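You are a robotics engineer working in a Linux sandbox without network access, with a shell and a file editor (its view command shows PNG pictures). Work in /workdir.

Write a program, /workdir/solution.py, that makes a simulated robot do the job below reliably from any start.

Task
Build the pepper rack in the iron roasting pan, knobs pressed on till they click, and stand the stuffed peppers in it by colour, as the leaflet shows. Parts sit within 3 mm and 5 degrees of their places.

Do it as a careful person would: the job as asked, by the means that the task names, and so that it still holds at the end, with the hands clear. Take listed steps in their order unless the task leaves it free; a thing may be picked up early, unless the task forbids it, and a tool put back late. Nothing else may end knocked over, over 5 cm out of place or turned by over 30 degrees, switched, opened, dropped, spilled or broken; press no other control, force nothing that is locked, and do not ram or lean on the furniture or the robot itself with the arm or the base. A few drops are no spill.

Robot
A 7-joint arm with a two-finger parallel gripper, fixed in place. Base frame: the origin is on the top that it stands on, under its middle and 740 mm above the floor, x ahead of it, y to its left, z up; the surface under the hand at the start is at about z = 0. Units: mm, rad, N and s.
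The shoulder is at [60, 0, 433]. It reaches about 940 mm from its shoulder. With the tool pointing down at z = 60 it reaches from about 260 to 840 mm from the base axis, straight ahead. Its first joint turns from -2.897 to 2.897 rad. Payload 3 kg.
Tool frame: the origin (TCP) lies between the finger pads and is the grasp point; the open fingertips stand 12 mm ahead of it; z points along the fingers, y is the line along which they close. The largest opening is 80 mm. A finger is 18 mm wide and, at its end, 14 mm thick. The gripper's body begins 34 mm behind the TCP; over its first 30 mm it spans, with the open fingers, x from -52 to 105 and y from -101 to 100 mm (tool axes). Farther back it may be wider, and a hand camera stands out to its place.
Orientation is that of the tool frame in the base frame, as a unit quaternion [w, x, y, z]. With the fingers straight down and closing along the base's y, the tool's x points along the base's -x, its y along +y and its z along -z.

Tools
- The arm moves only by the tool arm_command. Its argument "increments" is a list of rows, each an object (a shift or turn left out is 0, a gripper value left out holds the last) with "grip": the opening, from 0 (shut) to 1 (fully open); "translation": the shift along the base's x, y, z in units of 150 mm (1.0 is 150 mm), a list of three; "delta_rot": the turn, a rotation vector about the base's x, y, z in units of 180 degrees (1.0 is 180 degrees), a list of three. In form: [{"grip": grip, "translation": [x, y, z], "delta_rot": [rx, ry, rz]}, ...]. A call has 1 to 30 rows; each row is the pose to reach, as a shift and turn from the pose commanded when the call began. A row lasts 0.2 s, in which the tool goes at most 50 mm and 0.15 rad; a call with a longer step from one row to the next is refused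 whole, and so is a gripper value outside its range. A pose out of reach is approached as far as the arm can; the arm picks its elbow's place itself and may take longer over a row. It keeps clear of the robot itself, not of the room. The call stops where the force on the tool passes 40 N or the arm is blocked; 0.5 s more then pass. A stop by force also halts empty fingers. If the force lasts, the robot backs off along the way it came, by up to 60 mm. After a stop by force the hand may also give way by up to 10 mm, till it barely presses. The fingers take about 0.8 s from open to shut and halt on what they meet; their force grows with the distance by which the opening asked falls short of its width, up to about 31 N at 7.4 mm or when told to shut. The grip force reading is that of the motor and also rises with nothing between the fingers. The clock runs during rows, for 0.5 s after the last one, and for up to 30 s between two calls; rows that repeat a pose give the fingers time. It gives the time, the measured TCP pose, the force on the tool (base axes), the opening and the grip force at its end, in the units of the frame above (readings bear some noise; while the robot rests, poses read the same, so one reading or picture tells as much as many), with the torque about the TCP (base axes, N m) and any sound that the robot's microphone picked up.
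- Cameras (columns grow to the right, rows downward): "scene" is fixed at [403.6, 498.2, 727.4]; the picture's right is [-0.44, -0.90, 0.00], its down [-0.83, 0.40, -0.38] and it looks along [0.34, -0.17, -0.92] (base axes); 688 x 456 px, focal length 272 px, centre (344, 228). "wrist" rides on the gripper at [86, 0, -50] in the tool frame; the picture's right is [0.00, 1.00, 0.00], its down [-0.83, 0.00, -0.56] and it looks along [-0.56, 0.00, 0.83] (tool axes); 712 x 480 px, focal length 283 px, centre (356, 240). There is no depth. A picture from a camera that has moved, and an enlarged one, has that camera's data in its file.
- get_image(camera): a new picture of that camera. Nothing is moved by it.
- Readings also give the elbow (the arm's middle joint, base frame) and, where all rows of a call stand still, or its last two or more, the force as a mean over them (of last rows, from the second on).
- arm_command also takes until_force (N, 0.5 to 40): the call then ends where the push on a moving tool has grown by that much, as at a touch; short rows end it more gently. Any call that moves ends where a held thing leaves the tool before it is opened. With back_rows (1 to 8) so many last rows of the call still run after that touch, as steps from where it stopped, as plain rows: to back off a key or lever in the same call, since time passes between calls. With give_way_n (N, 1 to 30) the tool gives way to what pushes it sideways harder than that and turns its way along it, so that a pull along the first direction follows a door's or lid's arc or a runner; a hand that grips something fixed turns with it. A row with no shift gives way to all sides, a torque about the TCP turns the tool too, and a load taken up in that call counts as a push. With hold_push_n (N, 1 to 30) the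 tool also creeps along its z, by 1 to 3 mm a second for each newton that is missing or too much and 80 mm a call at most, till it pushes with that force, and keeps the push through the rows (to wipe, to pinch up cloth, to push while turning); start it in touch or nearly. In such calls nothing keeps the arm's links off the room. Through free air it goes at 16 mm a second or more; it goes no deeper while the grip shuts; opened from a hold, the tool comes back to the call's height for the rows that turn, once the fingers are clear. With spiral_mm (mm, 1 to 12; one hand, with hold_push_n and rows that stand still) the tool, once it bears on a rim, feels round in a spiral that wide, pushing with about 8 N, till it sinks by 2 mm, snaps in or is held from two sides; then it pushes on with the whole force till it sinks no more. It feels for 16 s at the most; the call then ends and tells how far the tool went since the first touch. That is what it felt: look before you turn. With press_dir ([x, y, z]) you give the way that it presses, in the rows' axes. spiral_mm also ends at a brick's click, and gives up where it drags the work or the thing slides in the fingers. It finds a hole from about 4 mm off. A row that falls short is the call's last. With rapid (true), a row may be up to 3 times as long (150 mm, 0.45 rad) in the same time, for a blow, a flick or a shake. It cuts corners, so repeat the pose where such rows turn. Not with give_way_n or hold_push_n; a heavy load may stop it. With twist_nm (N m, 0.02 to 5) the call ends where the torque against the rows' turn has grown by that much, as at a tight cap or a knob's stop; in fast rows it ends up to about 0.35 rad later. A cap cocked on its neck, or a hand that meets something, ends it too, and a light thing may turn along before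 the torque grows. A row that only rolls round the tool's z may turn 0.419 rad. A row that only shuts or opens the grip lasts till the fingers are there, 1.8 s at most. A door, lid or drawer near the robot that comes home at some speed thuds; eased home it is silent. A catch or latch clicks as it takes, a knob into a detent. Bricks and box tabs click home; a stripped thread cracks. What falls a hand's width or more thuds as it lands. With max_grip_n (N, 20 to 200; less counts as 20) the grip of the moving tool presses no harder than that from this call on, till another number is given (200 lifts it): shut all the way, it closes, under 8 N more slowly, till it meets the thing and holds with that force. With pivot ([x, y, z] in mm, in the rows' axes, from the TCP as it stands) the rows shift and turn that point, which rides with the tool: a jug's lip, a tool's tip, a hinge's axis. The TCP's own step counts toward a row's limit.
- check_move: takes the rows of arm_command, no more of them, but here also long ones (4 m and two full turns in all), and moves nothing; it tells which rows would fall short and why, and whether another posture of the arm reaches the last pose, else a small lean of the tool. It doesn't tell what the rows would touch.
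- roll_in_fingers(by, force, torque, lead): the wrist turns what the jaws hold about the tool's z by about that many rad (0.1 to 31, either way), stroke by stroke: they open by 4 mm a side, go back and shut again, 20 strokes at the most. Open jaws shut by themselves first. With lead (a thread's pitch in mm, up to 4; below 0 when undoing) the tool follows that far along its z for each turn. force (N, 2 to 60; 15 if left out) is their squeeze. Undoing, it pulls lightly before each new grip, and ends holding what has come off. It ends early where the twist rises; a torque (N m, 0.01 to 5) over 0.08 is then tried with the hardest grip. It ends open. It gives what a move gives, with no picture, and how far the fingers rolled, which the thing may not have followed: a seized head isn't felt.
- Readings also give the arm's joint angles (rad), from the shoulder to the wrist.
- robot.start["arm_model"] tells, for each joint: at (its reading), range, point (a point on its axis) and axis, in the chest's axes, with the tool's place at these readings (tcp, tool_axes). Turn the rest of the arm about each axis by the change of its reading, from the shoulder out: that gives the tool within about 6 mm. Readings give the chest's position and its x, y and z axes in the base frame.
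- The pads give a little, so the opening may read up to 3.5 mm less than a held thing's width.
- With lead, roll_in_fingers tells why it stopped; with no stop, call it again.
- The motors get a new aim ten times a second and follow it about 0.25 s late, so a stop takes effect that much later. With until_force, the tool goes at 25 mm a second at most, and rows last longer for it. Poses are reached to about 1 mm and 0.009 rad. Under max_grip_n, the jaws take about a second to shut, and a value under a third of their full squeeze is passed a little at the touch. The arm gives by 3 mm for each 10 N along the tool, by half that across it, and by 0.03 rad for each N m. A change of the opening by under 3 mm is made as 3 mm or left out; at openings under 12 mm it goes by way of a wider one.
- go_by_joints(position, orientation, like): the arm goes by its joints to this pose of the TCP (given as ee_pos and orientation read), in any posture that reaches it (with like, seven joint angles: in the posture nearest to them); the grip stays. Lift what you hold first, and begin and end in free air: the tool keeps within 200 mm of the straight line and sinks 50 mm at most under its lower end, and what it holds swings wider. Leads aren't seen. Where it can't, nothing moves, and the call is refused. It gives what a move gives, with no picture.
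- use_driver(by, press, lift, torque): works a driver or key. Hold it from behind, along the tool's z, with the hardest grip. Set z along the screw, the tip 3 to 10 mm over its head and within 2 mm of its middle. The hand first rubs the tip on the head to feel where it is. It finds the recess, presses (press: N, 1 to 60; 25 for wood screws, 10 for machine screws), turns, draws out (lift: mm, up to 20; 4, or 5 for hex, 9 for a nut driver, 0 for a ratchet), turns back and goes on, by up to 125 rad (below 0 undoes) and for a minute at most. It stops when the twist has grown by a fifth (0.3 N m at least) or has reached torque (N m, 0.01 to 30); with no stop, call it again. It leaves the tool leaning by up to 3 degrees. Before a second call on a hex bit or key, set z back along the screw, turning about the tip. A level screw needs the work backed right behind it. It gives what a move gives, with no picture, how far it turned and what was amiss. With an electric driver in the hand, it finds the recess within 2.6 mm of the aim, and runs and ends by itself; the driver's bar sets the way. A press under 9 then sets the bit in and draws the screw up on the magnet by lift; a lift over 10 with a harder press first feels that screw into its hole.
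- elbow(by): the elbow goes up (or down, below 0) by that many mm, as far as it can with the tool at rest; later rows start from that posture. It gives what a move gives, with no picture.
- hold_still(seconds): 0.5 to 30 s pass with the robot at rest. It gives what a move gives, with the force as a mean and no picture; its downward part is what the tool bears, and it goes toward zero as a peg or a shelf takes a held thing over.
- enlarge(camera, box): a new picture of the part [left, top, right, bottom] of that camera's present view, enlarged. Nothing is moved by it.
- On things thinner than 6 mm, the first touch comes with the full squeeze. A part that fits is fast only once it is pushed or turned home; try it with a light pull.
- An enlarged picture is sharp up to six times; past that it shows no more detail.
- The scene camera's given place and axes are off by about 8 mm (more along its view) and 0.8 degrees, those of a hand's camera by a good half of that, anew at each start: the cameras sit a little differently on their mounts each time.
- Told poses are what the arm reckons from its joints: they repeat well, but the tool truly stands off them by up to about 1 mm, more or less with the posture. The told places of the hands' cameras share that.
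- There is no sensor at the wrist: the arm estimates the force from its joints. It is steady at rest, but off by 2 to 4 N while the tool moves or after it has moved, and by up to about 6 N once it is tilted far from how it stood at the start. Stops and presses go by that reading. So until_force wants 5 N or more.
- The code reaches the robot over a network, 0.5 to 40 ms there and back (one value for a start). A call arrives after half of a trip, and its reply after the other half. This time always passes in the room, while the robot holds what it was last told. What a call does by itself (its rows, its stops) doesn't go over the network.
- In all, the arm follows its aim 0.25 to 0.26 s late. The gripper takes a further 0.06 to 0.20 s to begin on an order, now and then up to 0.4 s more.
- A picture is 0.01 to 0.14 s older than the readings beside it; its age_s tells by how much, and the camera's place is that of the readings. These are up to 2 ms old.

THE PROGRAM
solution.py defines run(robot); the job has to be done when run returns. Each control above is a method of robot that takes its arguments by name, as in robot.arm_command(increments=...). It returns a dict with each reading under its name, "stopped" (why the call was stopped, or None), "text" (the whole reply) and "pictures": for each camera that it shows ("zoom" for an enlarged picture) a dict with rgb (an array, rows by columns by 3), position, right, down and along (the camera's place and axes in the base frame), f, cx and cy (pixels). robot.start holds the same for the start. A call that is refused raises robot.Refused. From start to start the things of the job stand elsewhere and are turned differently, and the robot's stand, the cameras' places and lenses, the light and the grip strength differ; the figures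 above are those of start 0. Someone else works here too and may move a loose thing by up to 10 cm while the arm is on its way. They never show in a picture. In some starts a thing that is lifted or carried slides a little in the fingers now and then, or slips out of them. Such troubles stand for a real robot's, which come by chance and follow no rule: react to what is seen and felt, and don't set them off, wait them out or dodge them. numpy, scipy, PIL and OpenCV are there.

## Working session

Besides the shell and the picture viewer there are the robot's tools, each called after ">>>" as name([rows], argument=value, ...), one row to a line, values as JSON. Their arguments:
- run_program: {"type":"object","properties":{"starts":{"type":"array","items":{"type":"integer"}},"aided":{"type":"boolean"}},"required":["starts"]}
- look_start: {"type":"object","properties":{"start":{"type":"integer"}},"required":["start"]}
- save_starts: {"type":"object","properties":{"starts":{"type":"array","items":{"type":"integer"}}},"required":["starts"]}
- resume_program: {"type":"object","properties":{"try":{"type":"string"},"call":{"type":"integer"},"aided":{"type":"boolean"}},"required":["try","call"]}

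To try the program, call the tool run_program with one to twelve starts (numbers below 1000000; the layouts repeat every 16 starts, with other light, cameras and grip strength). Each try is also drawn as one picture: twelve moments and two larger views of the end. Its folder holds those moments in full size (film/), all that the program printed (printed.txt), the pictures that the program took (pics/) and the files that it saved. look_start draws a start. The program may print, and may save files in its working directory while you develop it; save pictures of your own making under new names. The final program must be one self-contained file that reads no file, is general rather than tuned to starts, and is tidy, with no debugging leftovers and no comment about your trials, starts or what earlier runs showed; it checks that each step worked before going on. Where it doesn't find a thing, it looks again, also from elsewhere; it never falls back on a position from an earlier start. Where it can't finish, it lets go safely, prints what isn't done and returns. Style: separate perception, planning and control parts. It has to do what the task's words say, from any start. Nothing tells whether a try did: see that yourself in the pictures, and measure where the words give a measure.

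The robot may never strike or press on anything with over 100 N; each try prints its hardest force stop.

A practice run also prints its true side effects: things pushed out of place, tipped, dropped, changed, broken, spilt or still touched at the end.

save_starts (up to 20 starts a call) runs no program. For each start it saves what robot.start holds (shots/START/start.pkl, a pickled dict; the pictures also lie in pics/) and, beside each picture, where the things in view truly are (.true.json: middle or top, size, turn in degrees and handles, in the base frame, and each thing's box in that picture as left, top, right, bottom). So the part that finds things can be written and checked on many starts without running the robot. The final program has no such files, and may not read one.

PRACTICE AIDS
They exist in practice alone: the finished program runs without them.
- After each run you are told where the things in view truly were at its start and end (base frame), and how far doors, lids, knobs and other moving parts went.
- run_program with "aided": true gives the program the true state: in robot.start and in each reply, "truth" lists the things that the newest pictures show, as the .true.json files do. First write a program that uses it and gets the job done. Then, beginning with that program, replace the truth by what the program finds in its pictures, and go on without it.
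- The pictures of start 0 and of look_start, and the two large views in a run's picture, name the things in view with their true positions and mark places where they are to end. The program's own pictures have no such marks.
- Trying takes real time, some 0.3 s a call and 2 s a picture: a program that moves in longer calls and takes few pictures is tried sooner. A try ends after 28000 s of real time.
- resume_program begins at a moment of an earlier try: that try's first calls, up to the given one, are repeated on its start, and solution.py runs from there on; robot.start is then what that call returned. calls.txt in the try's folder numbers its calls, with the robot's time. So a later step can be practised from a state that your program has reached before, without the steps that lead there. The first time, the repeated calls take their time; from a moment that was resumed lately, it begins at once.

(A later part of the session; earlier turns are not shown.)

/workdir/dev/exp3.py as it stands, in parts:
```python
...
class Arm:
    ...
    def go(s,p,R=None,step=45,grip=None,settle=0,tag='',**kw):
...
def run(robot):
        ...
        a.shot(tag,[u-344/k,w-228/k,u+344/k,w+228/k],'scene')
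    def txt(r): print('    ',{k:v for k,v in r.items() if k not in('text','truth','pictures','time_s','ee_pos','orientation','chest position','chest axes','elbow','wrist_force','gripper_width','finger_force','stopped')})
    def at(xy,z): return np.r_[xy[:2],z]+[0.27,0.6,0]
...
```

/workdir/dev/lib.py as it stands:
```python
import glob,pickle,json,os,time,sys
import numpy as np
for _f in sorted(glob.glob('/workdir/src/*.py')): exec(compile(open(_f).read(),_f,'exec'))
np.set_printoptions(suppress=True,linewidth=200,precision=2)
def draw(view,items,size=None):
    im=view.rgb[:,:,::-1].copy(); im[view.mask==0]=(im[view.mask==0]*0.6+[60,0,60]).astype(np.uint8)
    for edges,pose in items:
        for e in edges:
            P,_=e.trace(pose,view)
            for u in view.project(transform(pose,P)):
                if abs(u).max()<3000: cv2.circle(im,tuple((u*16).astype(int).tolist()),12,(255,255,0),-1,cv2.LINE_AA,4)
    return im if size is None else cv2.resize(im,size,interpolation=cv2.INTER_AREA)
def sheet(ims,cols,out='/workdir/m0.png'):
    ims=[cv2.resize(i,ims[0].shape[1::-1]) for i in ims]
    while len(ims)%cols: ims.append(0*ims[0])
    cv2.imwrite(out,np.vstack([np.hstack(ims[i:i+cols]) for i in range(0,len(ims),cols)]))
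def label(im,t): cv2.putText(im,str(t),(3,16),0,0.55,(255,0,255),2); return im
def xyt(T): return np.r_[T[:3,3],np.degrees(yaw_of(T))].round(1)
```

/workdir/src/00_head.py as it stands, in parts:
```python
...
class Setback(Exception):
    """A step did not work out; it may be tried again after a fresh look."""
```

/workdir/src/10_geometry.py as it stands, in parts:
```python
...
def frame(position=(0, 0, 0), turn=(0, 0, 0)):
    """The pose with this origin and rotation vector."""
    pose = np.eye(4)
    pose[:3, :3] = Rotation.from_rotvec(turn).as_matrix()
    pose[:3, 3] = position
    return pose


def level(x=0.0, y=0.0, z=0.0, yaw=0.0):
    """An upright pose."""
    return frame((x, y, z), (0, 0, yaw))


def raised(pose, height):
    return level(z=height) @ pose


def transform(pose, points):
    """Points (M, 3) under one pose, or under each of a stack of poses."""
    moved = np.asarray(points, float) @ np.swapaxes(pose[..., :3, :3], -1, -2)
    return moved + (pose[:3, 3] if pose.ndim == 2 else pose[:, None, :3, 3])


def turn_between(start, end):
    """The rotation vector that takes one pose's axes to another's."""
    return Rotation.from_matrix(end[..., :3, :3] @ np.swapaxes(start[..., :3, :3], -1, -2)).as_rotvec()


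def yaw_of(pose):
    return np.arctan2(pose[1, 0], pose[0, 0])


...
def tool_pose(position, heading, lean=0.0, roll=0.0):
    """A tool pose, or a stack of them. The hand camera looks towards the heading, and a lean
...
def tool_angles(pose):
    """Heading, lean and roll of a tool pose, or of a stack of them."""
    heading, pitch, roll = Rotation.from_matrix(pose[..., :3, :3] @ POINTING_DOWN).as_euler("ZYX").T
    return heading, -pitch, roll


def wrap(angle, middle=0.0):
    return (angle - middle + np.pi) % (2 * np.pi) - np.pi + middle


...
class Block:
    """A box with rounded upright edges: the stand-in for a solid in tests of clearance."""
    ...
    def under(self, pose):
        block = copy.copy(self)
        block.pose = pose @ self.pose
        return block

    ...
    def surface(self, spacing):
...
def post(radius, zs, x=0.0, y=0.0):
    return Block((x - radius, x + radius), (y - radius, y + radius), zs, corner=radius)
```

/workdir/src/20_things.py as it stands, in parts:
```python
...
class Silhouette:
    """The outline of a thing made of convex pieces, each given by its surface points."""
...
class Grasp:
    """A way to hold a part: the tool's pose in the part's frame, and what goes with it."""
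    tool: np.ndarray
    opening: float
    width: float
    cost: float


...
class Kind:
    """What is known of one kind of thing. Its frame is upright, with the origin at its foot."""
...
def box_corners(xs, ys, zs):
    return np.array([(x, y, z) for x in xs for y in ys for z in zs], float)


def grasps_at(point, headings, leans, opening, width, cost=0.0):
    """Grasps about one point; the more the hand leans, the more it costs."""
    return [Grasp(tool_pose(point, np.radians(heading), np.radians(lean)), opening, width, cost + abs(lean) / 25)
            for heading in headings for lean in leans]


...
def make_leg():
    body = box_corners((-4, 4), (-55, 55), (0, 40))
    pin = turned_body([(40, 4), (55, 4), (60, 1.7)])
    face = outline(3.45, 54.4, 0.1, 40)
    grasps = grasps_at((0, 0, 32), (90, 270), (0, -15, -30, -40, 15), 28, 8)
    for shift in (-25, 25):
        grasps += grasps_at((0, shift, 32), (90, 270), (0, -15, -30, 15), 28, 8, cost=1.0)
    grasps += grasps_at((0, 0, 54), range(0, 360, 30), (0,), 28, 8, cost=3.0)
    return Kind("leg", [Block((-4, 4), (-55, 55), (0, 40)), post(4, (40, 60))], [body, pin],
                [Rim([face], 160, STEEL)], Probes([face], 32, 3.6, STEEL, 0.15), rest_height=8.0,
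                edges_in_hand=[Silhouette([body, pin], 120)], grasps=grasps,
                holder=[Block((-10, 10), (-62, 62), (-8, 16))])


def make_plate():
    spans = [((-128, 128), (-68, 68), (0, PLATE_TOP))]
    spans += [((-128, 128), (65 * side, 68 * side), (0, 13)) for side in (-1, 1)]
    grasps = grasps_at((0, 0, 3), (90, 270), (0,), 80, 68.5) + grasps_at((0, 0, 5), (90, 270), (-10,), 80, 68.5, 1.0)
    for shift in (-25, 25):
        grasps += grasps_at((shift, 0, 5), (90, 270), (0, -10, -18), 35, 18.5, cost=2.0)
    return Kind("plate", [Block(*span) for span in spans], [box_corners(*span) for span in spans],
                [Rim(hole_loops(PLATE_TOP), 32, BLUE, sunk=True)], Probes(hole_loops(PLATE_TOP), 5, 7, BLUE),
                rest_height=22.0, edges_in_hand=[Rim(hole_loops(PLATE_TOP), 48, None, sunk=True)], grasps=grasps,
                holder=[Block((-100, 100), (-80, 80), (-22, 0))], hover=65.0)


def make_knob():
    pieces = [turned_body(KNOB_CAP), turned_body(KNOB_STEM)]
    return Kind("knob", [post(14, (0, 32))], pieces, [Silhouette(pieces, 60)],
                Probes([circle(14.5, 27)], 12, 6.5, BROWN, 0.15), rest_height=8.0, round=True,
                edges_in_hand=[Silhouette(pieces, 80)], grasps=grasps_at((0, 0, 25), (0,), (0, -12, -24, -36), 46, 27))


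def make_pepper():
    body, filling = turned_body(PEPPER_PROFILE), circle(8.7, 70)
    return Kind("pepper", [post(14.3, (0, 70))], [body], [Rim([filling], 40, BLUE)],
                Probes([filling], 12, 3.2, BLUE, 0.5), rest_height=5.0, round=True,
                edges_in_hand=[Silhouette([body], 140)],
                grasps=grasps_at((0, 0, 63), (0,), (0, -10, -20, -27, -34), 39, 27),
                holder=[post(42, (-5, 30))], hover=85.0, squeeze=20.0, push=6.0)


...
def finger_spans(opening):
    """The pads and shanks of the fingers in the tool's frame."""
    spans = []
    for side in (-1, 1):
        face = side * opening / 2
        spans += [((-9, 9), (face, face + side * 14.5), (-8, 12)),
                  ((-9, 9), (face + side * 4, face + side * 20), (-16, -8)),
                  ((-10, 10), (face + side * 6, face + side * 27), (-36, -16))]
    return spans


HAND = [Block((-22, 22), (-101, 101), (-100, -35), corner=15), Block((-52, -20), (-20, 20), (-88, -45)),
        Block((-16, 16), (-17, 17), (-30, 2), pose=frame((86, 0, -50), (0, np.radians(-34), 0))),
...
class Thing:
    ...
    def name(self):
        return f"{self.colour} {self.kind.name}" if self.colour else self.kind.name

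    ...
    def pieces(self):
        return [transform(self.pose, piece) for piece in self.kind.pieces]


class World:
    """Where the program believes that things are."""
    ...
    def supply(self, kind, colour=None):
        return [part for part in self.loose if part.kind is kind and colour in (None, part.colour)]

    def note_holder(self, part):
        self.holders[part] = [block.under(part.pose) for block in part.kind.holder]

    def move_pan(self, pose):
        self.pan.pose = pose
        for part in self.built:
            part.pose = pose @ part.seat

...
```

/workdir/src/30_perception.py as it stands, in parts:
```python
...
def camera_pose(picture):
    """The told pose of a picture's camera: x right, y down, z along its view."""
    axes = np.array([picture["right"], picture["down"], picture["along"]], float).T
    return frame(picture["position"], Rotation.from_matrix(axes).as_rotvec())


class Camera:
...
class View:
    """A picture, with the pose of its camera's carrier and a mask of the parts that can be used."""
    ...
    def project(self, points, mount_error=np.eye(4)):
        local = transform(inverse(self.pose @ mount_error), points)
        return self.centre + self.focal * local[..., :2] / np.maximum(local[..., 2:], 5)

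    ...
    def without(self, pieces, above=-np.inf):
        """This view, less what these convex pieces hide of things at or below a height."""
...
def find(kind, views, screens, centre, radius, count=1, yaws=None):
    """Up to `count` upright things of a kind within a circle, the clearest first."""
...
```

```bash
cd /workdir && cat > src/40_planning.py <<'E'
# ======================================================================================= planning

SHOULDER = np.array([60.0, 0.0])
CEILING = 330.0
ROW_SHIFT, ROW_TURN = 44.0, 0.135


def polar(pose):
    """A tool pose, or a stack of them, as azimuth, radius, height, heading from the azimuth, lean and roll.
    The heading is counted within the last joint's range."""
    offset = pose[..., :2, 3] - SHOULDER
    azimuth = np.arctan2(offset[..., 1], offset[..., 0])
    heading, lean, roll = tool_angles(pose)
    return np.stack([azimuth, norm(offset, axis=-1), pose[..., 2, 3], wrap(heading - azimuth, np.pi / 4), lean, roll], -1)


def from_polar(values):
    azimuth, radius, height, heading, lean, roll = np.asarray(values, float).T
    position = np.stack([SHOULDER[0] + radius * np.cos(azimuth), SHOULDER[1] + radius * np.sin(azimuth), height], -1)
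    return tool_pose(position, azimuth + heading, lean, roll)


def sweep(corners, density=1):
    """Tool poses, a row apart, along arcs about the shoulder through these polar corners."""
    poses = []
    for start, end in zip(corners, corners[1:]):
        fine = from_polar(np.linspace(start, end, 41))
        rows = np.r_[0, np.cumsum(np.maximum(norm(np.diff(fine[:, :3, 3], axis=0), axis=1) / ROW_SHIFT,
                                             norm(turn_between(fine[:-1], fine[1:]), axis=1) / ROW_TURN))]
        if rows[-1] > 1e-3:
            stations = np.linspace(0, rows[-1], int(np.ceil(rows[-1] * density)) + 1)[1:]
            shares = np.interp(np.r_[stations, rows[-1]], rows, np.linspace(0, 1, 41))
            poses += list(from_polar(start + shares[:, None] * (end - start)))
    return np.array(poses) if poses else from_polar(corners[-1:])


class Kinematics:
    """The arm's chain of joints, from the model that comes with the start."""

    def __init__(self, start):
        model, chest = start["arm_model"], np.asarray(start["chest position"])
        self.zero = np.array(model["at"])
        self.low, self.high = np.array(model["range"]).T + [[0.07], [-0.07]]
        self.low[3] = 0.62
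        self.points = np.array(model["point"]) + chest
        self.axes = np.array(model["axis"]) / norm(model["axis"], axis=1, keepdims=True)
        self.tool = frame(model["tcp"] + chest, Rotation.from_matrix(np.transpose(model["tool_axes"])).as_rotvec())

    def forward(self, angles):
        """The tool's poses, and points on the joints' axes with these axes, for a stack of postures."""
        carried = np.tile(np.eye(4), (len(angles), 1, 1))
        points, axes = [], []
        for point, axis, turns in zip(self.points, self.axes, (angles - self.zero).T):
            points.append(carried[:, :3, :3] @ point + carried[:, :3, 3])
            axes.append(carried[:, :3, :3] @ axis)
            joint = np.tile(np.eye(4), (len(angles), 1, 1))
            joint[:, :3, :3] = Rotation.from_rotvec(turns[:, None] * axis).as_matrix()
            joint[:, :3, 3] = point - joint[:, :3, :3] @ point
            carried = carried @ joint
        return carried @ self.tool, np.stack(points, 1), np.stack(axes, 1)

    def solve(self, poses):
        """Postures with the elbow up for a stack of tool poses, and which of the poses they reach."""
        azimuth, _, _, heading, _, _ = polar(poses).T
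        angles = np.tile([0, 0.4, 0, 2.2, 0, 0.5, 0], (len(poses), 1)).astype(float)
        angles[:, 0], angles[:, 6] = azimuth, -heading
        mobility = np.array([1, 1, 0.15, 1, 0.6, 1, 1])
        for _ in range(30):
            angles = np.clip(angles, self.low, self.high)
            tool, points, axes = self.forward(angles)
            error = np.c_[(poses - tool)[:, :3, 3] / 300, turn_between(tool, poses)]
            jacobian = np.concatenate([np.cross(axes, tool[:, None, :3, 3] - points) / 300, axes], 2) * mobility[:, None]
            jacobian[(angles <= self.low) | (angles >= self.high)] *= 0.3
            gram = np.swapaxes(jacobian, 1, 2) @ jacobian + 3e-4 * np.eye(6)
            step = (jacobian @ np.linalg.solve(gram, error[..., None]))[..., 0] * mobility
            angles = angles + step / np.maximum(1, np.abs(step).max(1, keepdims=True) / 0.4)
        return np.clip(angles, self.low, self.high), (norm(error, axis=1) < 0.004) & (np.abs(angles[:, 2]) < 0.9)


def clearance(points, blocks, enough=20.0):
    """For each set in a stack of point sets, its least distance from the blocks, up to `enough`."""
    least = np.full(points.shape[:2], enough)
    for block in blocks:
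        extent = np.abs(block.pose[:3, :3]) @ block.half + enough
        near = np.nonzero(points[..., 2] < block.pose[2, 3] + extent[2])
        candidates = points[near]
        inside = (np.abs(candidates[:, :2] - block.pose[:2, 3]) < extent[:2]).all(1)
        near = near[0][inside], near[1][inside]
        least[near] = np.minimum(least[near], block.distance(candidates[inside]))
    return least.min(1)


class Planner:
    """Chooses grasps, viewpoints and routes that are in reach and clear of everything known."""

    def __init__(self, start, world):
        self.kinematics, self.world = Kinematics(start), world
        self.hand = np.concatenate([block.surface(15) for block in HAND])

    def room(self, poses, opening, obstacles, target=(), load=None):
        """The spare room of the hand and its load at each pose. Only the fingers may meet the target."""
        fingers = np.concatenate([Block(*span).surface(7) for span in finger_spans(opening)])
        room = np.minimum(clearance(transform(poses, fingers), obstacles, 21) - 1,
                          clearance(transform(poses, self.hand), obstacles, 26) - 6)
        if len(target):
            room = np.where(clearance(transform(poses, self.hand), target) > 2, room, -1)
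        if load is not None:
            room = np.minimum(room, clearance(transform(poses, load), obstacles))
        return room

    def strain(self, poses, obstacles):
        """A cost for the arm's posture at each pose; infinite out of reach, or with the forearm against something."""
        angles, reached = self.kinematics.solve(poses)
        _, points, _ = self.kinematics.forward(angles)
        forearm = points[:, 4, None] + np.linspace(0, 0.6, 5)[:, None] * (points[:, 3] - points[:, 4])[:, None]
        reached &= clearance(forearm, [block for block in obstacles if block not in STAND[1:]], 70) > 66
        spare = np.minimum(angles - self.kinematics.low, self.kinematics.high - angles).min(1)
        return np.where(reached, 1.5 * np.maximum(0, 1 - spare / 0.2) + 0.5 * np.abs(angles[:, 2]), np.inf)

    def cost(self, poses, opening, obstacles, target=(), hover=0.0, load=None, least_room=0.0):
        """How awkward each pose is, with the way down to it from `hover` above."""
        room = self.room(poses, opening, obstacles, target, load)
        cost = np.where(room > least_room, 2.5 * np.maximum(0, 1 - room / 12) ** 2, np.inf)
        cost += 0.35 * np.abs(polar(poses)[:, 3])
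        for height in {0.0, hover}:
            fine = np.isfinite(cost)
            if fine.any():
                cost[fine] += self.strain(raised(poses[fine], height), obstacles)
        return cost

    def options(self, part, pose, tools, opening):
        """Tool poses for a part that stands at `pose`, by way of holding it and by turn, with their costs."""
        kind = part.kind
        poses = pose @ kind.turns[None] @ np.asarray(tools)[:, None]
        target = [block.under(pose) for block in kind.blocks]
        cost = self.cost(poses.reshape(-1, 4, 4), opening, self.world.obstacles(part), target, kind.hover)
        return poses, cost.reshape(poses.shape[:2])

    def grasp_costs(self, part, pose):
        """For each grasp of a part at `pose`, the best tool pose and its cost."""
        grasps = part.kind.grasps
        best, costs = np.zeros((len(grasps), 4, 4)), np.zeros(len(grasps))
        for opening in {grasp.opening for grasp in grasps}:
            group = [index for index, grasp in enumerate(grasps) if grasp.opening == opening]
            poses, cost = self.options(part, pose, [grasps[index].tool for index in group], opening)
            best[group], costs[group] = poses[np.arange(len(group)), cost.argmin(1)], cost.min(1)
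        return best, costs

    def transfers(self, part, goal):
        """The ways to take a part to a goal, best first, as (cost, grasp, pick pose, place pose)."""
        picks, pick_costs = self.grasp_costs(part, part.pose)
        places, place_costs = self.grasp_costs(part, goal)
        costs = pick_costs + place_costs + [grasp.cost for grasp in part.kind.grasps]
        return [(costs[index], part.kind.grasps[index], picks[index], places[index])
                for index in np.argsort(costs) if np.isfinite(costs[index])]

    def viewpoints(self, target, distance, mount, opening, load=None, leans=(5, -10, -25, -40)):
        """Tool poses from which the hand camera looks at a point, with their costs."""
        headings, leans = np.meshgrid(np.radians(np.arange(0, 360, 15)), np.radians(leans))
        poses = tool_pose((0, 0, 0), headings.ravel(), leans.ravel())
        poses[:, :3, 3] = target - transform(poses, transform(mount, [(0, -0.12 * distance, distance)]))[:, 0]
        cost = self.cost(poses, opening, self.world.obstacles(), load=load, least_room=15)
        return poses, np.where(poses[:, 2, 3] <= CEILING, cost, np.inf)

    def route(self, start, goal, opening, load=None):
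        """Rows from one pose to another: straight on if that is clear, else over things and by an easy radius."""
        obstacles = self.world.obstacles()
        needed = min(15.0, self.room(np.array([start, goal]), opening, obstacles, load=load).min()) - 1.5
        first, last = polar(start), polar(goal)
        ways = [[first, last]]
        for rise in (0, 40, 90, 160, 260):
            for radii in ((0, 2000), (300, 560), (340, 400)):
                upper = np.array([first, first, last, last])
                upper[:, 2] = min(max(first[2], last[2]) + rise, CEILING)
                upper[1:3, 1] = np.clip(upper[1:3, 1], *radii)
                ways += [[first, *upper, last], [first, *upper[1:3], last]]
        for corners in ways:
            poses = sweep(corners, density=2)
            if self.room(poses, opening, obstacles, load=load).min() >= needed \
                    and np.isfinite(self.strain(poses, obstacles)[1:]).all():
                return sweep(corners)
        raise Setback("no clear way for the hand")


E
cat > src/50_control.py <<'E'
# ======================================================================================== control

def straight(start, end, step):
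    """Rows along a straight line."""
    shift, turn = end[:3, 3] - start[:3, 3], turn_between(start, end)
    count = max(1, int(np.ceil(max(norm(shift) / step, norm(turn) / ROW_TURN * ROW_SHIFT / step))))
    poses = np.array([frame(turn=turn * row / count) @ start for row in range(1, count + 1)])
    poses[:, :3, 3] = start[:3, 3] + np.arange(1, count + 1)[:, None] / count * shift
    return poses


class Arm:
    """Moves the tool by absolute poses and keeps the latest readings."""

    def __init__(self, robot):
        self.robot, self.reading = robot, robot.start
        self.aim = self.pose
        self.sounds = []

    @property
    def pose(self):
        w, x, y, z = self.reading["orientation"]
        return frame(self.reading["ee_pos"], Rotation.from_quat([x, y, z, w]).as_rotvec())

    @property
    def opening(self):
        return self.reading["gripper_width"]

    def rows(self, poses):
        shifts, turns = (poses[:, :3, 3] - self.aim[:3, 3]) / 150, turn_between(self.aim, poses) / np.pi
        return [{"translation": shift.tolist(), "delta_rot": turn.tolist()} for shift, turn in zip(shifts, turns)]

    def note(self, reply):
        """Take in a reply; gives the reason why the move ended early, if it did."""
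        self.reading = reply
        if reply.get("heard"):
            self.sounds.append(str(reply["heard"]))
        return reply["stopped"] or next((key for key in reply if key.startswith("out of reach")), None)

    def command(self, poses, opening=None, **options):
        """Run rows, in as many calls as they need; gives the reason why they ended early, if they did."""
        for first in range(0, len(poses), 30):
            rows = self.rows(poses[first:first + 30])
            if opening is not None:
                rows[0]["grip"] = float(np.clip(opening / 80, 0, 1))
            ended = self.note(self.robot.arm_command(increments=rows, **options))
            if ended:
                self.aim = self.pose
                return ended
            self.aim = poses[first:first + 30][-1]
        if norm(self.aim[:3, 3] - self.pose[:3, 3]) > 2.5:
            self.aim = self.pose
        return None

    def follow(self, poses, opening=None):
        ended = self.command(poses, opening)
        if ended:
            raise Setback(f"a move ended early: {ended[:90]}")

    def slide(self, goal, step=25.0):
        poses = straight(self.aim, goal, step)
        self.follow(np.concatenate([poses, poses[-1:]]))

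    def touch(self, goal, force, step=4.0):
        """Go slowly towards a pose till the push has grown by `force`; tells whether it did."""
        start = self.aim
        ended = self.command(straight(start, goal, step), until_force=force)
        if ended and "force" not in ended:
            raise Setback(f"a slow move ended early: {ended[:90]}")
        if ended:
            way = (goal - start)[:3, 3]
            self.aim = goal.copy()
            self.aim[:3, 3] = start[:3, 3] + way * ((self.pose - start)[:3, 3] @ way) / (way @ way)
        return bool(ended)

    def align(self, goal):
        """Take out the small error with which poses are reached."""
        for _ in range(2):
            shift, turn = (goal - self.pose)[:3, 3], turn_between(self.pose, goal)
            if norm(shift[:2]) < 0.3 and norm(turn) < 0.004:
                return
            aim = frame(turn=turn) @ self.aim
            aim[:3, 3] = self.aim[:3, 3] + shift
            self.slide(aim, 10)

    def grip(self, opening, squeeze=200.0):
        self.command(self.aim[None], opening, max_grip_n=squeeze)

    def can_follow(self, poses):
        some = np.unique(np.linspace(0, len(poses) - 1, 30).round().astype(int))
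        return "fall short" not in self.robot.check_move(increments=self.rows(poses[some]))["text"]

    def take_posture(self, angles):
        """Swing the elbow back to a posture that holds the tool where it is."""
        x, y, z, w = Rotation.from_matrix(self.aim[:3, :3]).as_quat()
        try:
            reply = self.robot.go_by_joints(position=self.aim[:3, 3].tolist(), orientation=[w, x, y, z],
                                            like=angles.tolist())
        except self.robot.Refused:
            return
        if self.note(reply):
            self.aim = self.pose


class Eyes:
    """Takes pictures with the hand camera."""

    def __init__(self, robot, arm):
        self.robot, self.arm = robot, arm
        picture = robot.start["pictures"]["wrist"]
        tool = frame(robot.start["ee_pos"],
                     Rotation.from_matrix(np.transpose(robot.start["arm_model"]["tool_axes"])).as_rotvec())
        self.told_mount = inverse(tool) @ camera_pose(picture)
        self.camera = Camera(self.told_mount)
        self.whole = View(picture, self.camera, tool)

    def look(self, points=None, screens=()):
        """A view, enlarged on these points where that helps, less the fingers and the screens."""
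        size = np.array(self.whole.mask.shape[::-1])
        zoom = 1.0
        if points is not None:
            self.whole.carrier = self.arm.pose
            pixels = np.clip(self.whole.project(points), 0, size)
            low, high = pixels.min(0) - 25, pixels.max(0) + 25
            zoom = min(3.0, (size / (high - low)).min())
        if zoom < 1.2:
            picture = self.robot.get_image(camera="wrist")["pictures"]["wrist"]
        else:
            half = size / zoom / 2
            middle = np.clip((low + high) / 2, half, size - half)
            picture = self.robot.enlarge(camera="wrist", box=np.r_[middle - half, middle + half].tolist())["pictures"]["zoom"]
        # The camera's axes are told more finely than the tool's.
        tool = camera_pose(picture) @ inverse(self.told_mount)
        tool[:3, 3] = self.arm.pose[:3, 3]
        fingers = [transform(tool, box_corners(*span)) for span in finger_spans(self.arm.opening)]
        return View(picture, self.camera, tool).without(fingers + list(screens))


E
cat > src/60_job.py <<'E'
# ======================================================================================== the job

class Job:
    def __init__(self, robot):
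        self.world = World()
        self.arm = Arm(robot)
        self.eyes = Eyes(robot, self.arm)
        self.planner = Planner(robot.start, self.world)
        self.held, self.in_hand, self.grasp = None, None, None

    # ---- moving and looking

    def load(self):
        if self.held is None:
            return None
        return np.concatenate([block.under(self.in_hand).surface(8) for block in self.held.kind.blocks])

    def travel(self, goal, opening=None):
        arm = self.arm
        if abs(arm.reading["joint angles"][2]) > 0.7 and self.held is None:
            angles, reached = self.planner.kinematics.solve(arm.aim[None])
            if reached[0] and abs(angles[0, 2]) < 0.4:
                arm.take_posture(angles[0])
        arm.follow(self.planner.route(arm.aim, goal, max(arm.opening, opening or 0), self.load()), opening)

    def look(self, points=None):
        carried = [] if self.held is None else [transform(self.arm.pose @ self.in_hand, p) for p in self.held.kind.pieces]
        return self.eyes.look(points, carried)

    def view_of(self, target, distance, points=None, heading=None, lean=-20.0):
        poses, cost = self.planner.viewpoints(target, distance, self.eyes.camera.mount, self.arm.opening, self.load())
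        headings, leans, _ = tool_angles(poses)
        cost += np.abs(leans - np.radians(lean)) * 3
        if heading is not None:
            cost += 2 * np.abs(wrap(headings - heading))
        if not np.isfinite(cost.min()):
            raise Setback("no viewpoint")
        self.travel(poses[cost.argmin()])
        return self.look(points)

    # ---- taking stock

    def scan(self):
        arm, views = self.arm, []
        start = polar(arm.aim)
        side = 1 if start[0] > 0 else -1
        stops = [(np.radians(azimuth * side), 330, 320, 0, np.radians(lean), 0)
                 for azimuth, lean in ((65, 5), (20, 5), (-25, 5), (-70, 5), (-70, -25), (-25, -25), (20, -25), (65, -25))]
        corners = [start, np.r_[start[:2], 320, start[3:]], np.r_[start[0], 330, 320, start[3:]]]
        for stop in stops:
            arm.follow(sweep(corners + [np.array(stop)]))
            views.append(self.look())
            corners = [np.array(stop)]
        return views

    def best(self, kind, views, centre, radius, count=1):
        found = find(kind, views, self.world.screens(), centre, radius, count)
        print(kind.name, [(round(float(s), 2), round(float(f.support), 2), t.colour, t.pose[:2, 3].round().tolist()) for s, f, t in found])
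        things = []
        for s, f, t in sorted(found, key=lambda f: -f[0] * f[1].support):
            if all(norm(t.middle - o.middle) > 20 for o in things) and (kind is not PEPPER or t.colour):
                things.append(t)
        return things[:count]

    def survey(self):
        world = self.world
        views = self.scan()
        world.leaflet = self.best(LEAFLET, views, (400, 0), 650)[0]
        world.pan = self.best(PAN, views, (300, 0), 600)[0]
        plate = self.best(PLATE, views, (300, 0), 700)[0]
        world.loose.append(plate)
        azimuth = polar(tool_pose(plate.middle, 0))[0]
        close = [self.view_of(plate.middle + (dx, dy, 0), distance, None, azimuth + np.radians(heading), lean)
                 for heading, lean, distance, dx, dy in ((-70, -25, 240, 0, 0), (-20, 5, 230, 30, 0), (20, -40, 200, 0, 30),
                                                         (70, -10, 240, -30, 0), (120, -25, 190, 0, -30))]
        result = fit(PLATE.edges, plate.pose, close, world.screens(), slack=9, mount_freedom=MOUNT_ERROR)
        self.eyes.camera.mount = self.eyes.camera.mount @ result.mount_error
        plate.pose = result.pose
        print("calibration", result.support, result.count, result.mount_error[:3, 3], turn_between(np.eye(4), result.mount_error))
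        views += close
        world.loose += self.best(LEG, close, plate.middle, 300, 2)
        world.loose += self.best(KNOB, close, plate.middle, 300, 2)
        peppers = self.best(PEPPER, views, world.pan.middle, 520, 11)
        middle = np.median([pepper.middle for pepper in peppers], axis=0)
        world.loose += peppers
        near = [self.view_of(middle, 280)]
        for pepper in peppers:
            world.loose.remove(pepper)
        world.loose += self.best(PEPPER, near, middle, 200, 11)
        for part in world.loose:
            world.note_holder(part)

    def relocate(self, thing, views):
        """Fit a thing anew where it is believed to be."""
        world = self.world
        edges = world.rack_edges if thing is world.pan else thing.kind.edges
        screens = world.screens(thing) + (thing.pieces() if thing.kind in (LEG, PLATE) else [])
        result = fit(edges, thing.pose, views, screens, SHIFTING if thing.kind.round else SLIDING)
        print(" see", thing.name, round(result.support, 2), result.count, (result.pose - thing.pose)[:2, 3].round(1),
              round(np.degrees(yaw_of(result.pose) - yaw_of(thing.pose)), 2))
        if result.support < 0.5:
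            raise Setback(f"the {thing.name} is not where it was")
        if thing is world.pan:
            world.move_pan(result.pose)
        else:
            thing.pose = result.pose

    def measure_in_hand(self):
        kind = self.held.kind
        view = self.eyes.look(transform(self.arm.pose @ self.in_hand, np.concatenate(kind.pieces)))
        tool = view.carrier
        result = fit(kind.edges_in_hand, tool @ self.in_hand, [view], (), (3, 0.5, 3, 0.03, 0.1, 0.02), 3.0, tool)
        change = inverse(tool) @ result.pose @ inverse(self.in_hand)
        print(" in hand", round(result.support, 2), result.count, change[:3, 3].round(1),
              np.degrees(turn_between(np.eye(4), change)).round(1))
        return inverse(tool) @ result.pose

    # ---- picking and placing

    def take(self, part, grasp, pick):
        arm, kind = self.arm, part.kind
        hold = inverse(part.pose) @ pick
        self.travel(raised(pick, kind.hover), grasp.opening)
        self.relocate(part, [self.look(np.concatenate(part.pieces()))])
        pick = part.pose @ hold
        arm.slide(raised(pick, 28))
        arm.align(raised(pick, 28))
        if arm.touch(level(z=-28) @ arm.aim, 8.0):
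            raise Setback("the fingers met something")
        arm.grip(0, kind.squeeze)
        if abs(arm.opening - grasp.width) > 3:
            raise Setback("the fingers did not close on the part")
        self.held, self.grasp, self.in_hand = part, grasp, inverse(arm.pose) @ part.pose
        self.world.loose.remove(part)
        self.measure_in_hand()
        arm.slide(raised(arm.aim, 24), 8)
        arm.slide(raised(arm.aim, kind.hover - 24))
        self.measure_in_hand()

    def seat(self, seat):
        arm, world, part = self.arm, self.world, self.held
        kind = part.kind
        poses, cost = self.planner.options(part, world.pan.pose @ seat, [inverse(self.in_hand)], self.grasp.opening)
        if not np.isfinite(cost.min()):
            raise Setback("no way to hold the part in its seat")
        place = poses[0, cost.argmin()]
        turned = inverse(world.pan.pose) @ place @ self.in_hand
        self.travel(raised(place, kind.hover))
        self.relocate(world.pan, [self.look(world.pan.pieces()[0])])
        self.measure_in_hand()
        place = world.pan.pose @ turned @ inverse(self.in_hand)
        height = 52 if kind is PEPPER else 28
        arm.slide(raised(place, height))
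        arm.align(raised(place, height))
        arm.sounds.clear()
        if not arm.touch(level(z=-height - 8) @ arm.aim, kind.push, 3):
            raise Setback("the part met nothing")
        if kind is KNOB:
            arm.touch(level(z=-8) @ arm.aim, 22, 1)
        gap = (arm.pose - place)[:3, 3]
        print(" seated", gap.round(1), arm.sounds, arm.reading["wrist_force"])
        if abs(gap[2]) > 3:
            raise Setback("the part did not go home")
        arm.grip(self.grasp.opening)
        part.seat, part.pose, self.held = seat, world.pan.pose @ seat, None
        world.built.append(part)
        arm.slide(raised(arm.aim, 20), 10)
        arm.slide(raised(arm.aim, kind.hover - 20))
        view = self.look(world.pan.pieces()[0])
        self.relocate(world.pan, [view])
        screens = world.screens(part) + (part.pieces() if part.kind in (LEG, PLATE) else [])
        result = fit(kind.edges, part.pose, [view], screens, SHIFTING if kind.round else SLIDING)
        print(" check", round(result.support, 2), result.count, (result.pose - part.pose)[:2, 3].round(1))

    def run(self):
        world = self.world
        self.survey()
        for kind, colour, seats in STEPS:
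            seats = list(seats)
            while seats:
                parts = world.supply(kind, colour)
                plans = [(self.planner.transfers(part, world.pan.pose @ seats[0]), part) for part in parts]
                plans, part = min([plan for plan in plans if plan[0]], key=lambda plan: plan[0][0][0])
                cost, grasp, pick, place = plans[0]
                print(part.name, round(cost, 1), np.degrees(polar(pick)[3:5]).round(), np.degrees(polar(place)[3:5]).round(),
                      grasp.tool[:3, 3], self.arm.reading["time_s"])
                self.take(part, grasp, pick)
                self.seat(seats.pop(0))


def run(robot):
    job = Job(robot)
    try:
        job.run()
    except Setback as setback:
        print("SETBACK", setback)
        job.eyes.look()
        robot.get_image(camera="scene")
E
cat > dev/t2.py <<'E'
exec(open('dev/lib.py').read())
LF=pickle.load(open('dev/leaflets.pkl','rb'))
LF[6]=LF[13]=LF[0]; LF[12]=LF[1]; LF[11]=level(486,257,0,np.radians(-90))
def truth(i):
    out={}
    for c in('scene','wrist'):
        for x in json.load(open(f'shots/{i}/pics/000_{c}.true.json'))['things']: out[(x['name'],tuple(x['centre']))]=x
    return list(out.values())
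KN={'iron roasting pan':PAN,'rack leg':LEG,'holed plate':PLATE,'wooden knob':KNOB,'stuffed pepper':PEPPER}
def world_of(i):
    w=World(); w.leaflet=Thing(LEAFLET,LF[i]); cols='red green red red green green green yellow yellow yellow yellow'.split()
    cols=['red','green','red','red','green','green','green','green','yellow','yellow','yellow']; cols[1]='green'; cols[7]='red'
    for x in truth(i):
        k=KN[x['name']]; t=Thing(k,level(*x['centre'][:2],k.rest_height,np.radians(x['yaw'])))
        if k is PEPPER: t.colour=cols.pop(0)
        if k is PAN: w.pan=t
        else: w.loose.append(t); w.note_holder(t)
    return w
if __name__=='__main__':
  s=pickle.load(open('shots/0/start.pkl','rb')); K=Kinematics(s)
  for R,z,h,l in((860,68,180,-30),(860,68,180,-25),(843,68,180,-20),(843,68,180,-15),(828,68,180,-15),(828,68,180,-10),(789,68,0,0),(770,25,0,0),(190,120,0,0),(190,120,0,-10),(235,150,0,0),(157,90,0,-30)):
    a,ok=K.solve(from_polar([[0.3,R,z,np.radians(h),np.radians(l),0]])); print(R,z,h,l,ok,a[0])
  for i in map(int,sys.argv[1:]):
    s=pickle.load(open(f'shots/{i}/start.pkl','rb')); w=world_of(i); pl=Planner(s,w); t0=time.time(); out=[]
    for kind,colour,seats in STEPS:
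        for seat in seats:
            parts=w.supply(kind,colour)
            if not parts: continue
            plans=[(pl.transfers(p,w.pan.pose@seat),p) for p in parts]; good=[p for p in plans if p[0]]
            if not good: out.append(f'{kind.name} NONE'); part=parts[0]; w.loose.remove(part)
            else:
                pls,part=min(good,key=lambda p:p[0][0][0]); c,g,pick,place=pls[0]; w.loose.remove(part)
                load=np.concatenate([b.under(inverse(pick)@part.pose).surface(8) for b in kind.blocks])
                try: n=len(pl.route(raised(pick,kind.hover),raised(place,kind.hover),g.width,load))
                except Setback: n='NOROUTE'
                a=np.degrees(polar(pick)); b=np.degrees(polar(place))
                out.append(f'{kind.name[:2]} c{c:.1f} l{a[4]:.0f} h{a[3]:.0f}/{b[3]:.0f} r{n}'+(f' {g.tool[:3,3]}' if g.cost>abs(a[4])/25+.1 else ''))
            part.seat=seat; part.pose=w.pan.pose@seat; w.built.append(part)
    print(i,round(time.time()-t0),' | '.join(out))
E
python3 dev/t2.py 0 15 3
```

```text
860 68 180 -30 [False] [ 0.3   1.57 -0.    0.62 -0.    0.45 -3.14]
860 68 180 -25 [False] [ 0.3   1.59 -0.    0.62  0.    0.6  -3.14]
843 68 180 -20 [False] [ 0.3   1.53 -0.    0.62 -0.    0.67 -3.14]
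843 68 180 -15 [False] [ 0.3   1.58 -0.    0.62  0.    0.84 -3.14]
828 68 180 -15 [ True] [ 0.3   1.46 -0.    0.7  -0.    0.73 -3.14]
828 68 180 -10 [False] [ 0.3   1.55 -0.    0.62  0.    0.94 -3.14]
789 68 0 0 [False] [ 0.3   1.47 -0.    0.62  0.    1.08  0.  ]
770 25 0 0 [ True] [ 0.3   1.43 -0.    0.77 -0.    0.93  0.  ]
190 120 0 0 [False] [ 0.3  -0.21 -0.    2.97 -0.   -0.05  0.  ]
190 120 0 -10 [False] [ 0.31  0.01  0.    2.97  0.01  0.08 -0.01]
235 150 0 0 [False] [ 0.3  -0.13  0.    2.97  0.    0.04 -0.  ]
157 90 0 -30 [False] [ 0.3   0.32  0.    2.97  0.    0.33 -0.  ]
0 5 le c7.6 l-0 h220/22 r25 [ 0.  0. 54.] | le c5.6 l-15 h-40/-56 r6 | plate NONE | kn c2.0 l-36 h-1/-23 r13 | pe c0.6 l-0 h-20/-6 r9 | pe c0.6 l-0 h-30/-4 r9 | pe c5.3 l-27 h152/-1 r31 | pe c1.0 l-0 h-29/-69 r7 | pe c1.0 l-0 h-31/-61 r13 | pepper NONE | pepper NONE | pepper NONE | pepper NONE | pepper NONE | pepper NONE
15 5 leg NONE | le c6.3 l-40 h33/-16 r5 | plate NONE | kn c1.9 l-12 h74/6 r14 | pe c2.1 l-20 h-8/-2 r9 | pe c2.9 l-27 h-23/5 r10 | pe c4.1 l-27 h66/14 r16 | pe c3.7 l-20 h-3/-51 r15 | pe c2.2 l-20 h-20/-23 r8 | pepper NONE | pepper NONE | pepper NONE | pepper NONE | pepper NONE | pepper NONE
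3 4 leg NONE | le c5.8 l-40 h38/44 r13 | plate NONE | kn c1.3 l-24 h5/7 r12 | pe c0.8 l-0 h-3/3 r5 | pe c1.9 l-10 h-19/-1 r10 | pe c2.8 l-20 h-20/-6 r7 | pe c1.0 l-0 h1/55 r8 | pe c2.5 l-10 h-17/68 r9 | pepper NONE | pepper NONE | pepper NONE | pepper NONE | pepper NONE | pepper NONE
```

```bash
cd /workdir && python3 - <<'E'
import re
def sub(f,a,b,n=1):
    s=open(f).read(); assert a in s,(f,a); open(f,'w').write(s.replace(a,b) if n==0 else s.replace(a,b,n))
f='src/20_things.py'
sub(f,'''    """A way to hold a part: the tool's pose in the part's frame, and what goes with it."""
    tool: np.ndarray
    opening: float
    width: float
    cost: float''','''    """A way to hold a part: the tool's pose in the part's frame, and the fingers' opening before it
    is taken, on it and to let it go."""
    tool: np.ndarray
    opening: float
    width: float
    release: float
    cost: float''')
sub(f,'''def grasps_at(point, headings, leans, opening, width, cost=0.0):''','''def grasps_at(point, headings, leans, openings, cost=0.0):''')
sub(f,"np.radians(lean)), opening, width, cost","np.radians(lean)), *openings, cost")
sub(f,'''    grasps = grasps_at((0, 0, 32), (90, 270), (0, -15, -30, -40, 15), 28, 8)
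    for shift in (-25, 25):
        grasps += grasps_at((0, shift, 32), (90, 270), (0, -15, -30, 15), 28, 8, cost=1.0)
    grasps += grasps_at((0, 0, 54), range(0, 360, 30), (0,), 28, 8, cost=3.0)''','''    openings, leans = (28, 8, 24), (0, -15, -30, -42, 15)
    grasps = grasps_at((0, 0, 35), [90], leans, openings) + grasps_at((0, 0, 43), [90], leans, openings, cost=0.8)
    for shift in (-25, 25):
        grasps += grasps_at((0, shift, 36), [90], leans, openings, cost=1.5)
    grasps += grasps_at((0, 0, 54), range(0, 180, 15), [0], openings, cost=4.0)''')
sub(f,'''    grasps = grasps_at((0, 0, 3), (90, 270), (0,), 80, 68.5) + grasps_at((0, 0, 5), (90, 270), (-10,), 80, 68.5, 1.0)
    for shift in (-25, 25):
        grasps += grasps_at((shift, 0, 5), (90, 270), (0, -10, -18), 35, 18.5, cost=2.0)''','''    grasps = grasps_at((0, 0, 3), [90], [0], (80, 68.5, 80)) + grasps_at((0, 0, 4), [90], [-10], (80, 68.5, 80), 1.0)
    for shift in (-25, 25):
        grasps += grasps_at((shift, 0, 4), [90], (0, -10, -18), (35, 18.5, 33), cost=2.5)''')
sub(f,"holder=[Block((-100, 100), (-80, 80), (-22, 0))]","holder=[Block((78 * side, 104 * side), (-80, 80), (-22, 0)) for side in (-1, 1)]")
sub(f,"grasps=grasps_at((0, 0, 25), (0,), (0, -12, -24, -36), 46, 27))","\n                grasps=grasps_at((0, 0, 25), [0], (0, -12, -24, -36), (46, 27, 40)))")
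sub(f,"80)], \n","80)],\n")
sub(f,'''    return Kind("pepper", [post(14.3, (0, 70))], [body],''','''    grasps = grasps_at((0, 0, 62), [0], (0, -12, -24, -32), (39, 27, 34))
    grasps += grasps_at((0, 0, 66), [0], (0, -12, -24, -32), (39, 27, 34), cost=1.0)
    return Kind("pepper", [post(14.3, (0, 66)), post(12, (66, 70))], [body],''')
sub(f,'''                edges_in_hand=[Silhouette([body], 140)],
                grasps=grasps_at((0, 0, 63), (0,), (0, -10, -20, -27, -34), 39, 27),
''','''                edges_in_hand=[Silhouette([body], 140)], grasps=grasps,
''')
sub(f,'''                  ((-9, 9), (face + side * 4, face + side * 20), (-16, -8)),
                  ((-10, 10), (face + side * 6, face + side * 27), (-36, -16))]''','''                  ((-9, 9), (face + side * 4, face + side * 18), (-13, -8)),
                  ((-9, 9), (face + side * 6, face + side * 22), (-19, -13)),
                  ((-10, 10), (face + side * 6, face + side * 27), (-36, -19))]''')
sub(f,"HAND = [Block((-22, 22), (-101, 101), (-100, -35), corner=15), Block((-52, -20), (-20, 20), (-88, -45)),","HAND = [Block((-22, 22), (-101, 101), (-50, -35), corner=15), Block((-30, 30), (-101, 101), (-100, -50), corner=20),\n        Block((-52, -20), (-20, 20), (-88, -45)),")
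f='src/40_planning.py'
sub(f,"[[0.07], [-0.07]]","[[0.02], [-0.02]]"); sub(f,"self.low[3] = 0.62","self.low[3] = 0.52")
sub(f,'''    def grasp_costs(self, part, pose):
        """For each grasp of a part at `pose`, the best tool pose and its cost."""
        grasps = part.kind.grasps''','''    def best_turns(self, part, pose, openings):
        """For each grasp of a part at `pose`, with the fingers so far open, the best tool pose and its cost."""
        grasps = part.kind.grasps''')
sub(f,'''        for opening in {grasp.opening for grasp in grasps}:
            group = [index for index, grasp in enumerate(grasps) if grasp.opening == opening]''','''        for opening in set(openings):
            group = np.flatnonzero(np.equal(openings, opening))''')
sub(f,'''        picks, pick_costs = self.grasp_costs(part, part.pose)
        places, place_costs = self.grasp_costs(part, goal)
        costs = pick_costs + place_costs + [grasp.cost for grasp in part.kind.grasps]
        return [(costs[index], part.kind.grasps[index], picks[index], places[index])''','''        grasps = part.kind.grasps
        picks, pick_costs = self.best_turns(part, part.pose, [grasp.opening for grasp in grasps])
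        places, place_costs = self.best_turns(part, goal, [grasp.release for grasp in grasps])
        costs = pick_costs + place_costs + [grasp.cost for grasp in grasps]
        return [(costs[index], grasps[index], picks[index], places[index])''')
sub(f,"2.5 * np.maximum(0, 1 - room / 12) ** 2","2.5 * np.maximum(0, 1 - room / 9) ** 2")
f='src/60_job.py'
sub(f,"[inverse(self.in_hand)], self.grasp.opening)","[inverse(self.in_hand)], self.grasp.release)"); sub(f,"arm.grip(self.grasp.opening)","arm.grip(self.grasp.release)")
sub('dev/t2.py',"""out.append(f'{kind.name[:2]} c{c:.1f} l{a[4]:.0f} h{a[3]:.0f}/{b[3]:.0f} r{n}'+(f' {g.tool[:3,3]}' if g.cost>abs(a[4])/25+.1 else ''))""","""out.append(f'{kind.name[:2]} c{c:.1f} l{a[4]:.0f} h{a[3]:.0f}/{b[3]:.0f} r{n}'+(f' {g.tool[:3,3].astype(int)}' if g.cost>abs(a[4])/25+.1 else '') if c>3.5 or n=='NOROUTE' or n>25 else '.')""")
E
python3 dev/t2.py 0 1 2 3 4 5 6 7 8 9 10 11 12 13 14 15
```

```text
860 68 180 -30 [ True] [ 0.3   1.58 -0.    0.58 -0.    0.46 -3.14]
860 68 180 -25 [False] [ 0.3   1.64 -0.    0.52  0.    0.64 -3.14]
843 68 180 -20 [ True] [ 0.3   1.54 -0.    0.58 -0.    0.68 -3.14]
843 68 180 -15 [False] [ 0.3   1.62 -0.    0.52  0.    0.87 -3.14]
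828 68 180 -15 [ True] [ 0.3   1.46 -0.    0.7  -0.    0.73 -3.14]
828 68 180 -10 [False] [ 0.3   1.59 -0.    0.52  0.    0.96 -3.14]
789 68 0 0 [ True] [ 0.3   1.49 -0.    0.56 -0.    1.1   0.  ]
770 25 0 0 [ True] [ 0.3   1.43 -0.    0.77 -0.    0.93  0.  ]
190 120 0 0 [False] [ 0.3   0.04  0.    3.02 -0.   -0.22  0.  ]
190 120 0 -10 [False] [ 0.51  0.15  0.08  3.02  0.83  0.05 -0.55]
235 150 0 0 [False] [ 0.37 -0.05 -0.01  3.02  0.19 -0.02 -0.12]
157 90 0 -30 [ True] [ 0.3   0.33  0.    3.01  0.    0.32 -0.  ]
0 9 le c4.3 l-0 h-50/-68 r9 [ 0  0 43] | . | . | . | . | . | pe c3.6 l-24 h167/-1 r33 [ 0  0 66] | . | . | . | pe c5.2 l-32 h185/-58 r35 [ 0  0 66] | . | . | . | pe c4.2 l-24 h148/-55 r31
1 9 leg NONE | . | pl c4.0 l-10 h33/-23 r10 [0 0 4] | . | . | . | pe c3.8 l-32 h74/33 r16 [ 0  0 66] | pe c3.7 l-32 h3/-19 r12 | . | pe c5.2 l-32 h-14/-22 r13 | . | pe c4.1 l-32 h-4/-44 r12 [ 0  0 66] | . | pepper NONE | .
2 9 leg NONE | . | . | . | . | . | . | . | . | . | . | . | . | pe c4.0 l-32 h-14/-48 r13 | .
3 9 leg NONE | . | . | . | . | . | . | . | . | . | pe c3.5 l-12 h-7/64 r9 | . | . | . | pe c4.4 l-32 h2/59 r8
4 9 le c4.3 l-0 h-50/-70 r9 [ 0  0 43] | . | . | . | . | . | pe c3.6 l-24 h167/-3 r33 [ 0  0 66] | . | . | . | pe c5.2 l-32 h185/-60 r35 [ 0  0 66] | . | . | . | pe c4.3 l-24 h148/-57 r39
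5 9 leg NONE | . | pl c4.2 l-10 h35/-17 r9 [0 0 4] | . | . | . | pe c3.9 l-32 h72/40 r16 [ 0  0 66] | pe c3.9 l-32 h2/-12 r13 | . | pe c5.5 l-32 h-22/-13 r14 [ 0  0 66] | . | pe c4.3 l-32 h-5/-38 r11 [ 0  0 66] | . | pe c5.3 l-32 h6/2 r13 | .
6 10 le c4.2 l-0 h-50/-61 r9 [ 0  0 43] | . | . | . | . | . | pe c3.7 l-24 h167/-6 r26 [ 0  0 66] | . | . | . | pe c5.1 l-32 h185/-49 r34 [ 0  0 66] | . | . | . | pe c4.2 l-24 h148/-44 r30
7 9 leg NONE | . | . | . | . | . | . | . | . | pe c4.3 l-32 h-17/-35 r11 | . | . | . | pe c4.8 l-32 h-8/-23 r10 | .
8 9 le c5.7 l-0 h7/-7 r9 [ 0  0 54] | . | . | . | . | . | pe c3.7 l-24 h152/0 r31 [ 0  0 66] | . | . | . | pe c5.3 l-32 h185/-57 r35 [ 0  0 66] | . | . | . | pe c4.2 l-24 h148/-54 r39
9 9 le c4.6 l-0 h-54/-71 r9 [ 0  0 43] | . | . | . | . | . | pe c3.6 l-24 h152/-4 r32 [ 0  0 66] | . | . | . | pe c5.2 l-32 h185/-61 r35 [ 0  0 66] | . | . | . | pe c4.3 l-24 h148/-58 r39
10 9 . | . | . | . | . | . | pe c3.8 l-24 h-12/1 r13 [ 0  0 66] | . | . | pe c4.2 l-32 h15/65 r13 [ 0  0 66] | pe c6.2 l-32 h4/55 r10 [ 0  0 66] | . | . | . | pe c5.6 l-32 h-42/43 r13
11 10 . | leg NONE | . | . | . | . | . | . | . | pe c4.0 l-24 h-26/-125 r17 | pe c3.7 l-12 h-21/71 r9 | . | . | pe c4.5 l-32 h-12/19 r7 [ 0  0 66] | pe c6.2 l-32 h-3/-84 r15 [ 0  0 66]
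12 10 leg NONE | . | . | . | . | . | . | . | . | pe c3.5 l-24 h-20/-13 r13 | . | . | . | . | .
13 10 le c4.2 l-0 h-50/-63 r9 [ 0  0 43] | . | . | . | . | . | pe c3.7 l-24 h167/7 r24 [ 0  0 66] | . | . | . | pe c5.2 l-32 h185/-51 r34 [ 0  0 66] | . | . | . | pe c4.2 l-24 h148/-47 r30
14 10 le c6.6 l-30 h28/137 r25 [ 0 25 36] | . | pl c4.0 l-10 h33/-18 r10 [0 0 4] | . | . | . | pe c3.8 l-24 h-16/39 r12 [ 0  0 66] | pe c3.7 l-32 h3/-13 r12 | . | pe c5.0 l-32 h-14/-14 r10 | . | pe c4.2 l-32 h-4/-39 r11 [ 0  0 66] | . | pe c5.1 l-32 h5/1 r10 | .
15 10 leg NONE | . | pl c3.7 l-18 h20/-44 r9 [-25   0   4] | . | . | . | . | . | . | pe c4.7 l-32 h-26/-42 r13 [ 0  0 66] | . | . | . | pe c5.2 l-32 h-12/-31 r10 | .
```

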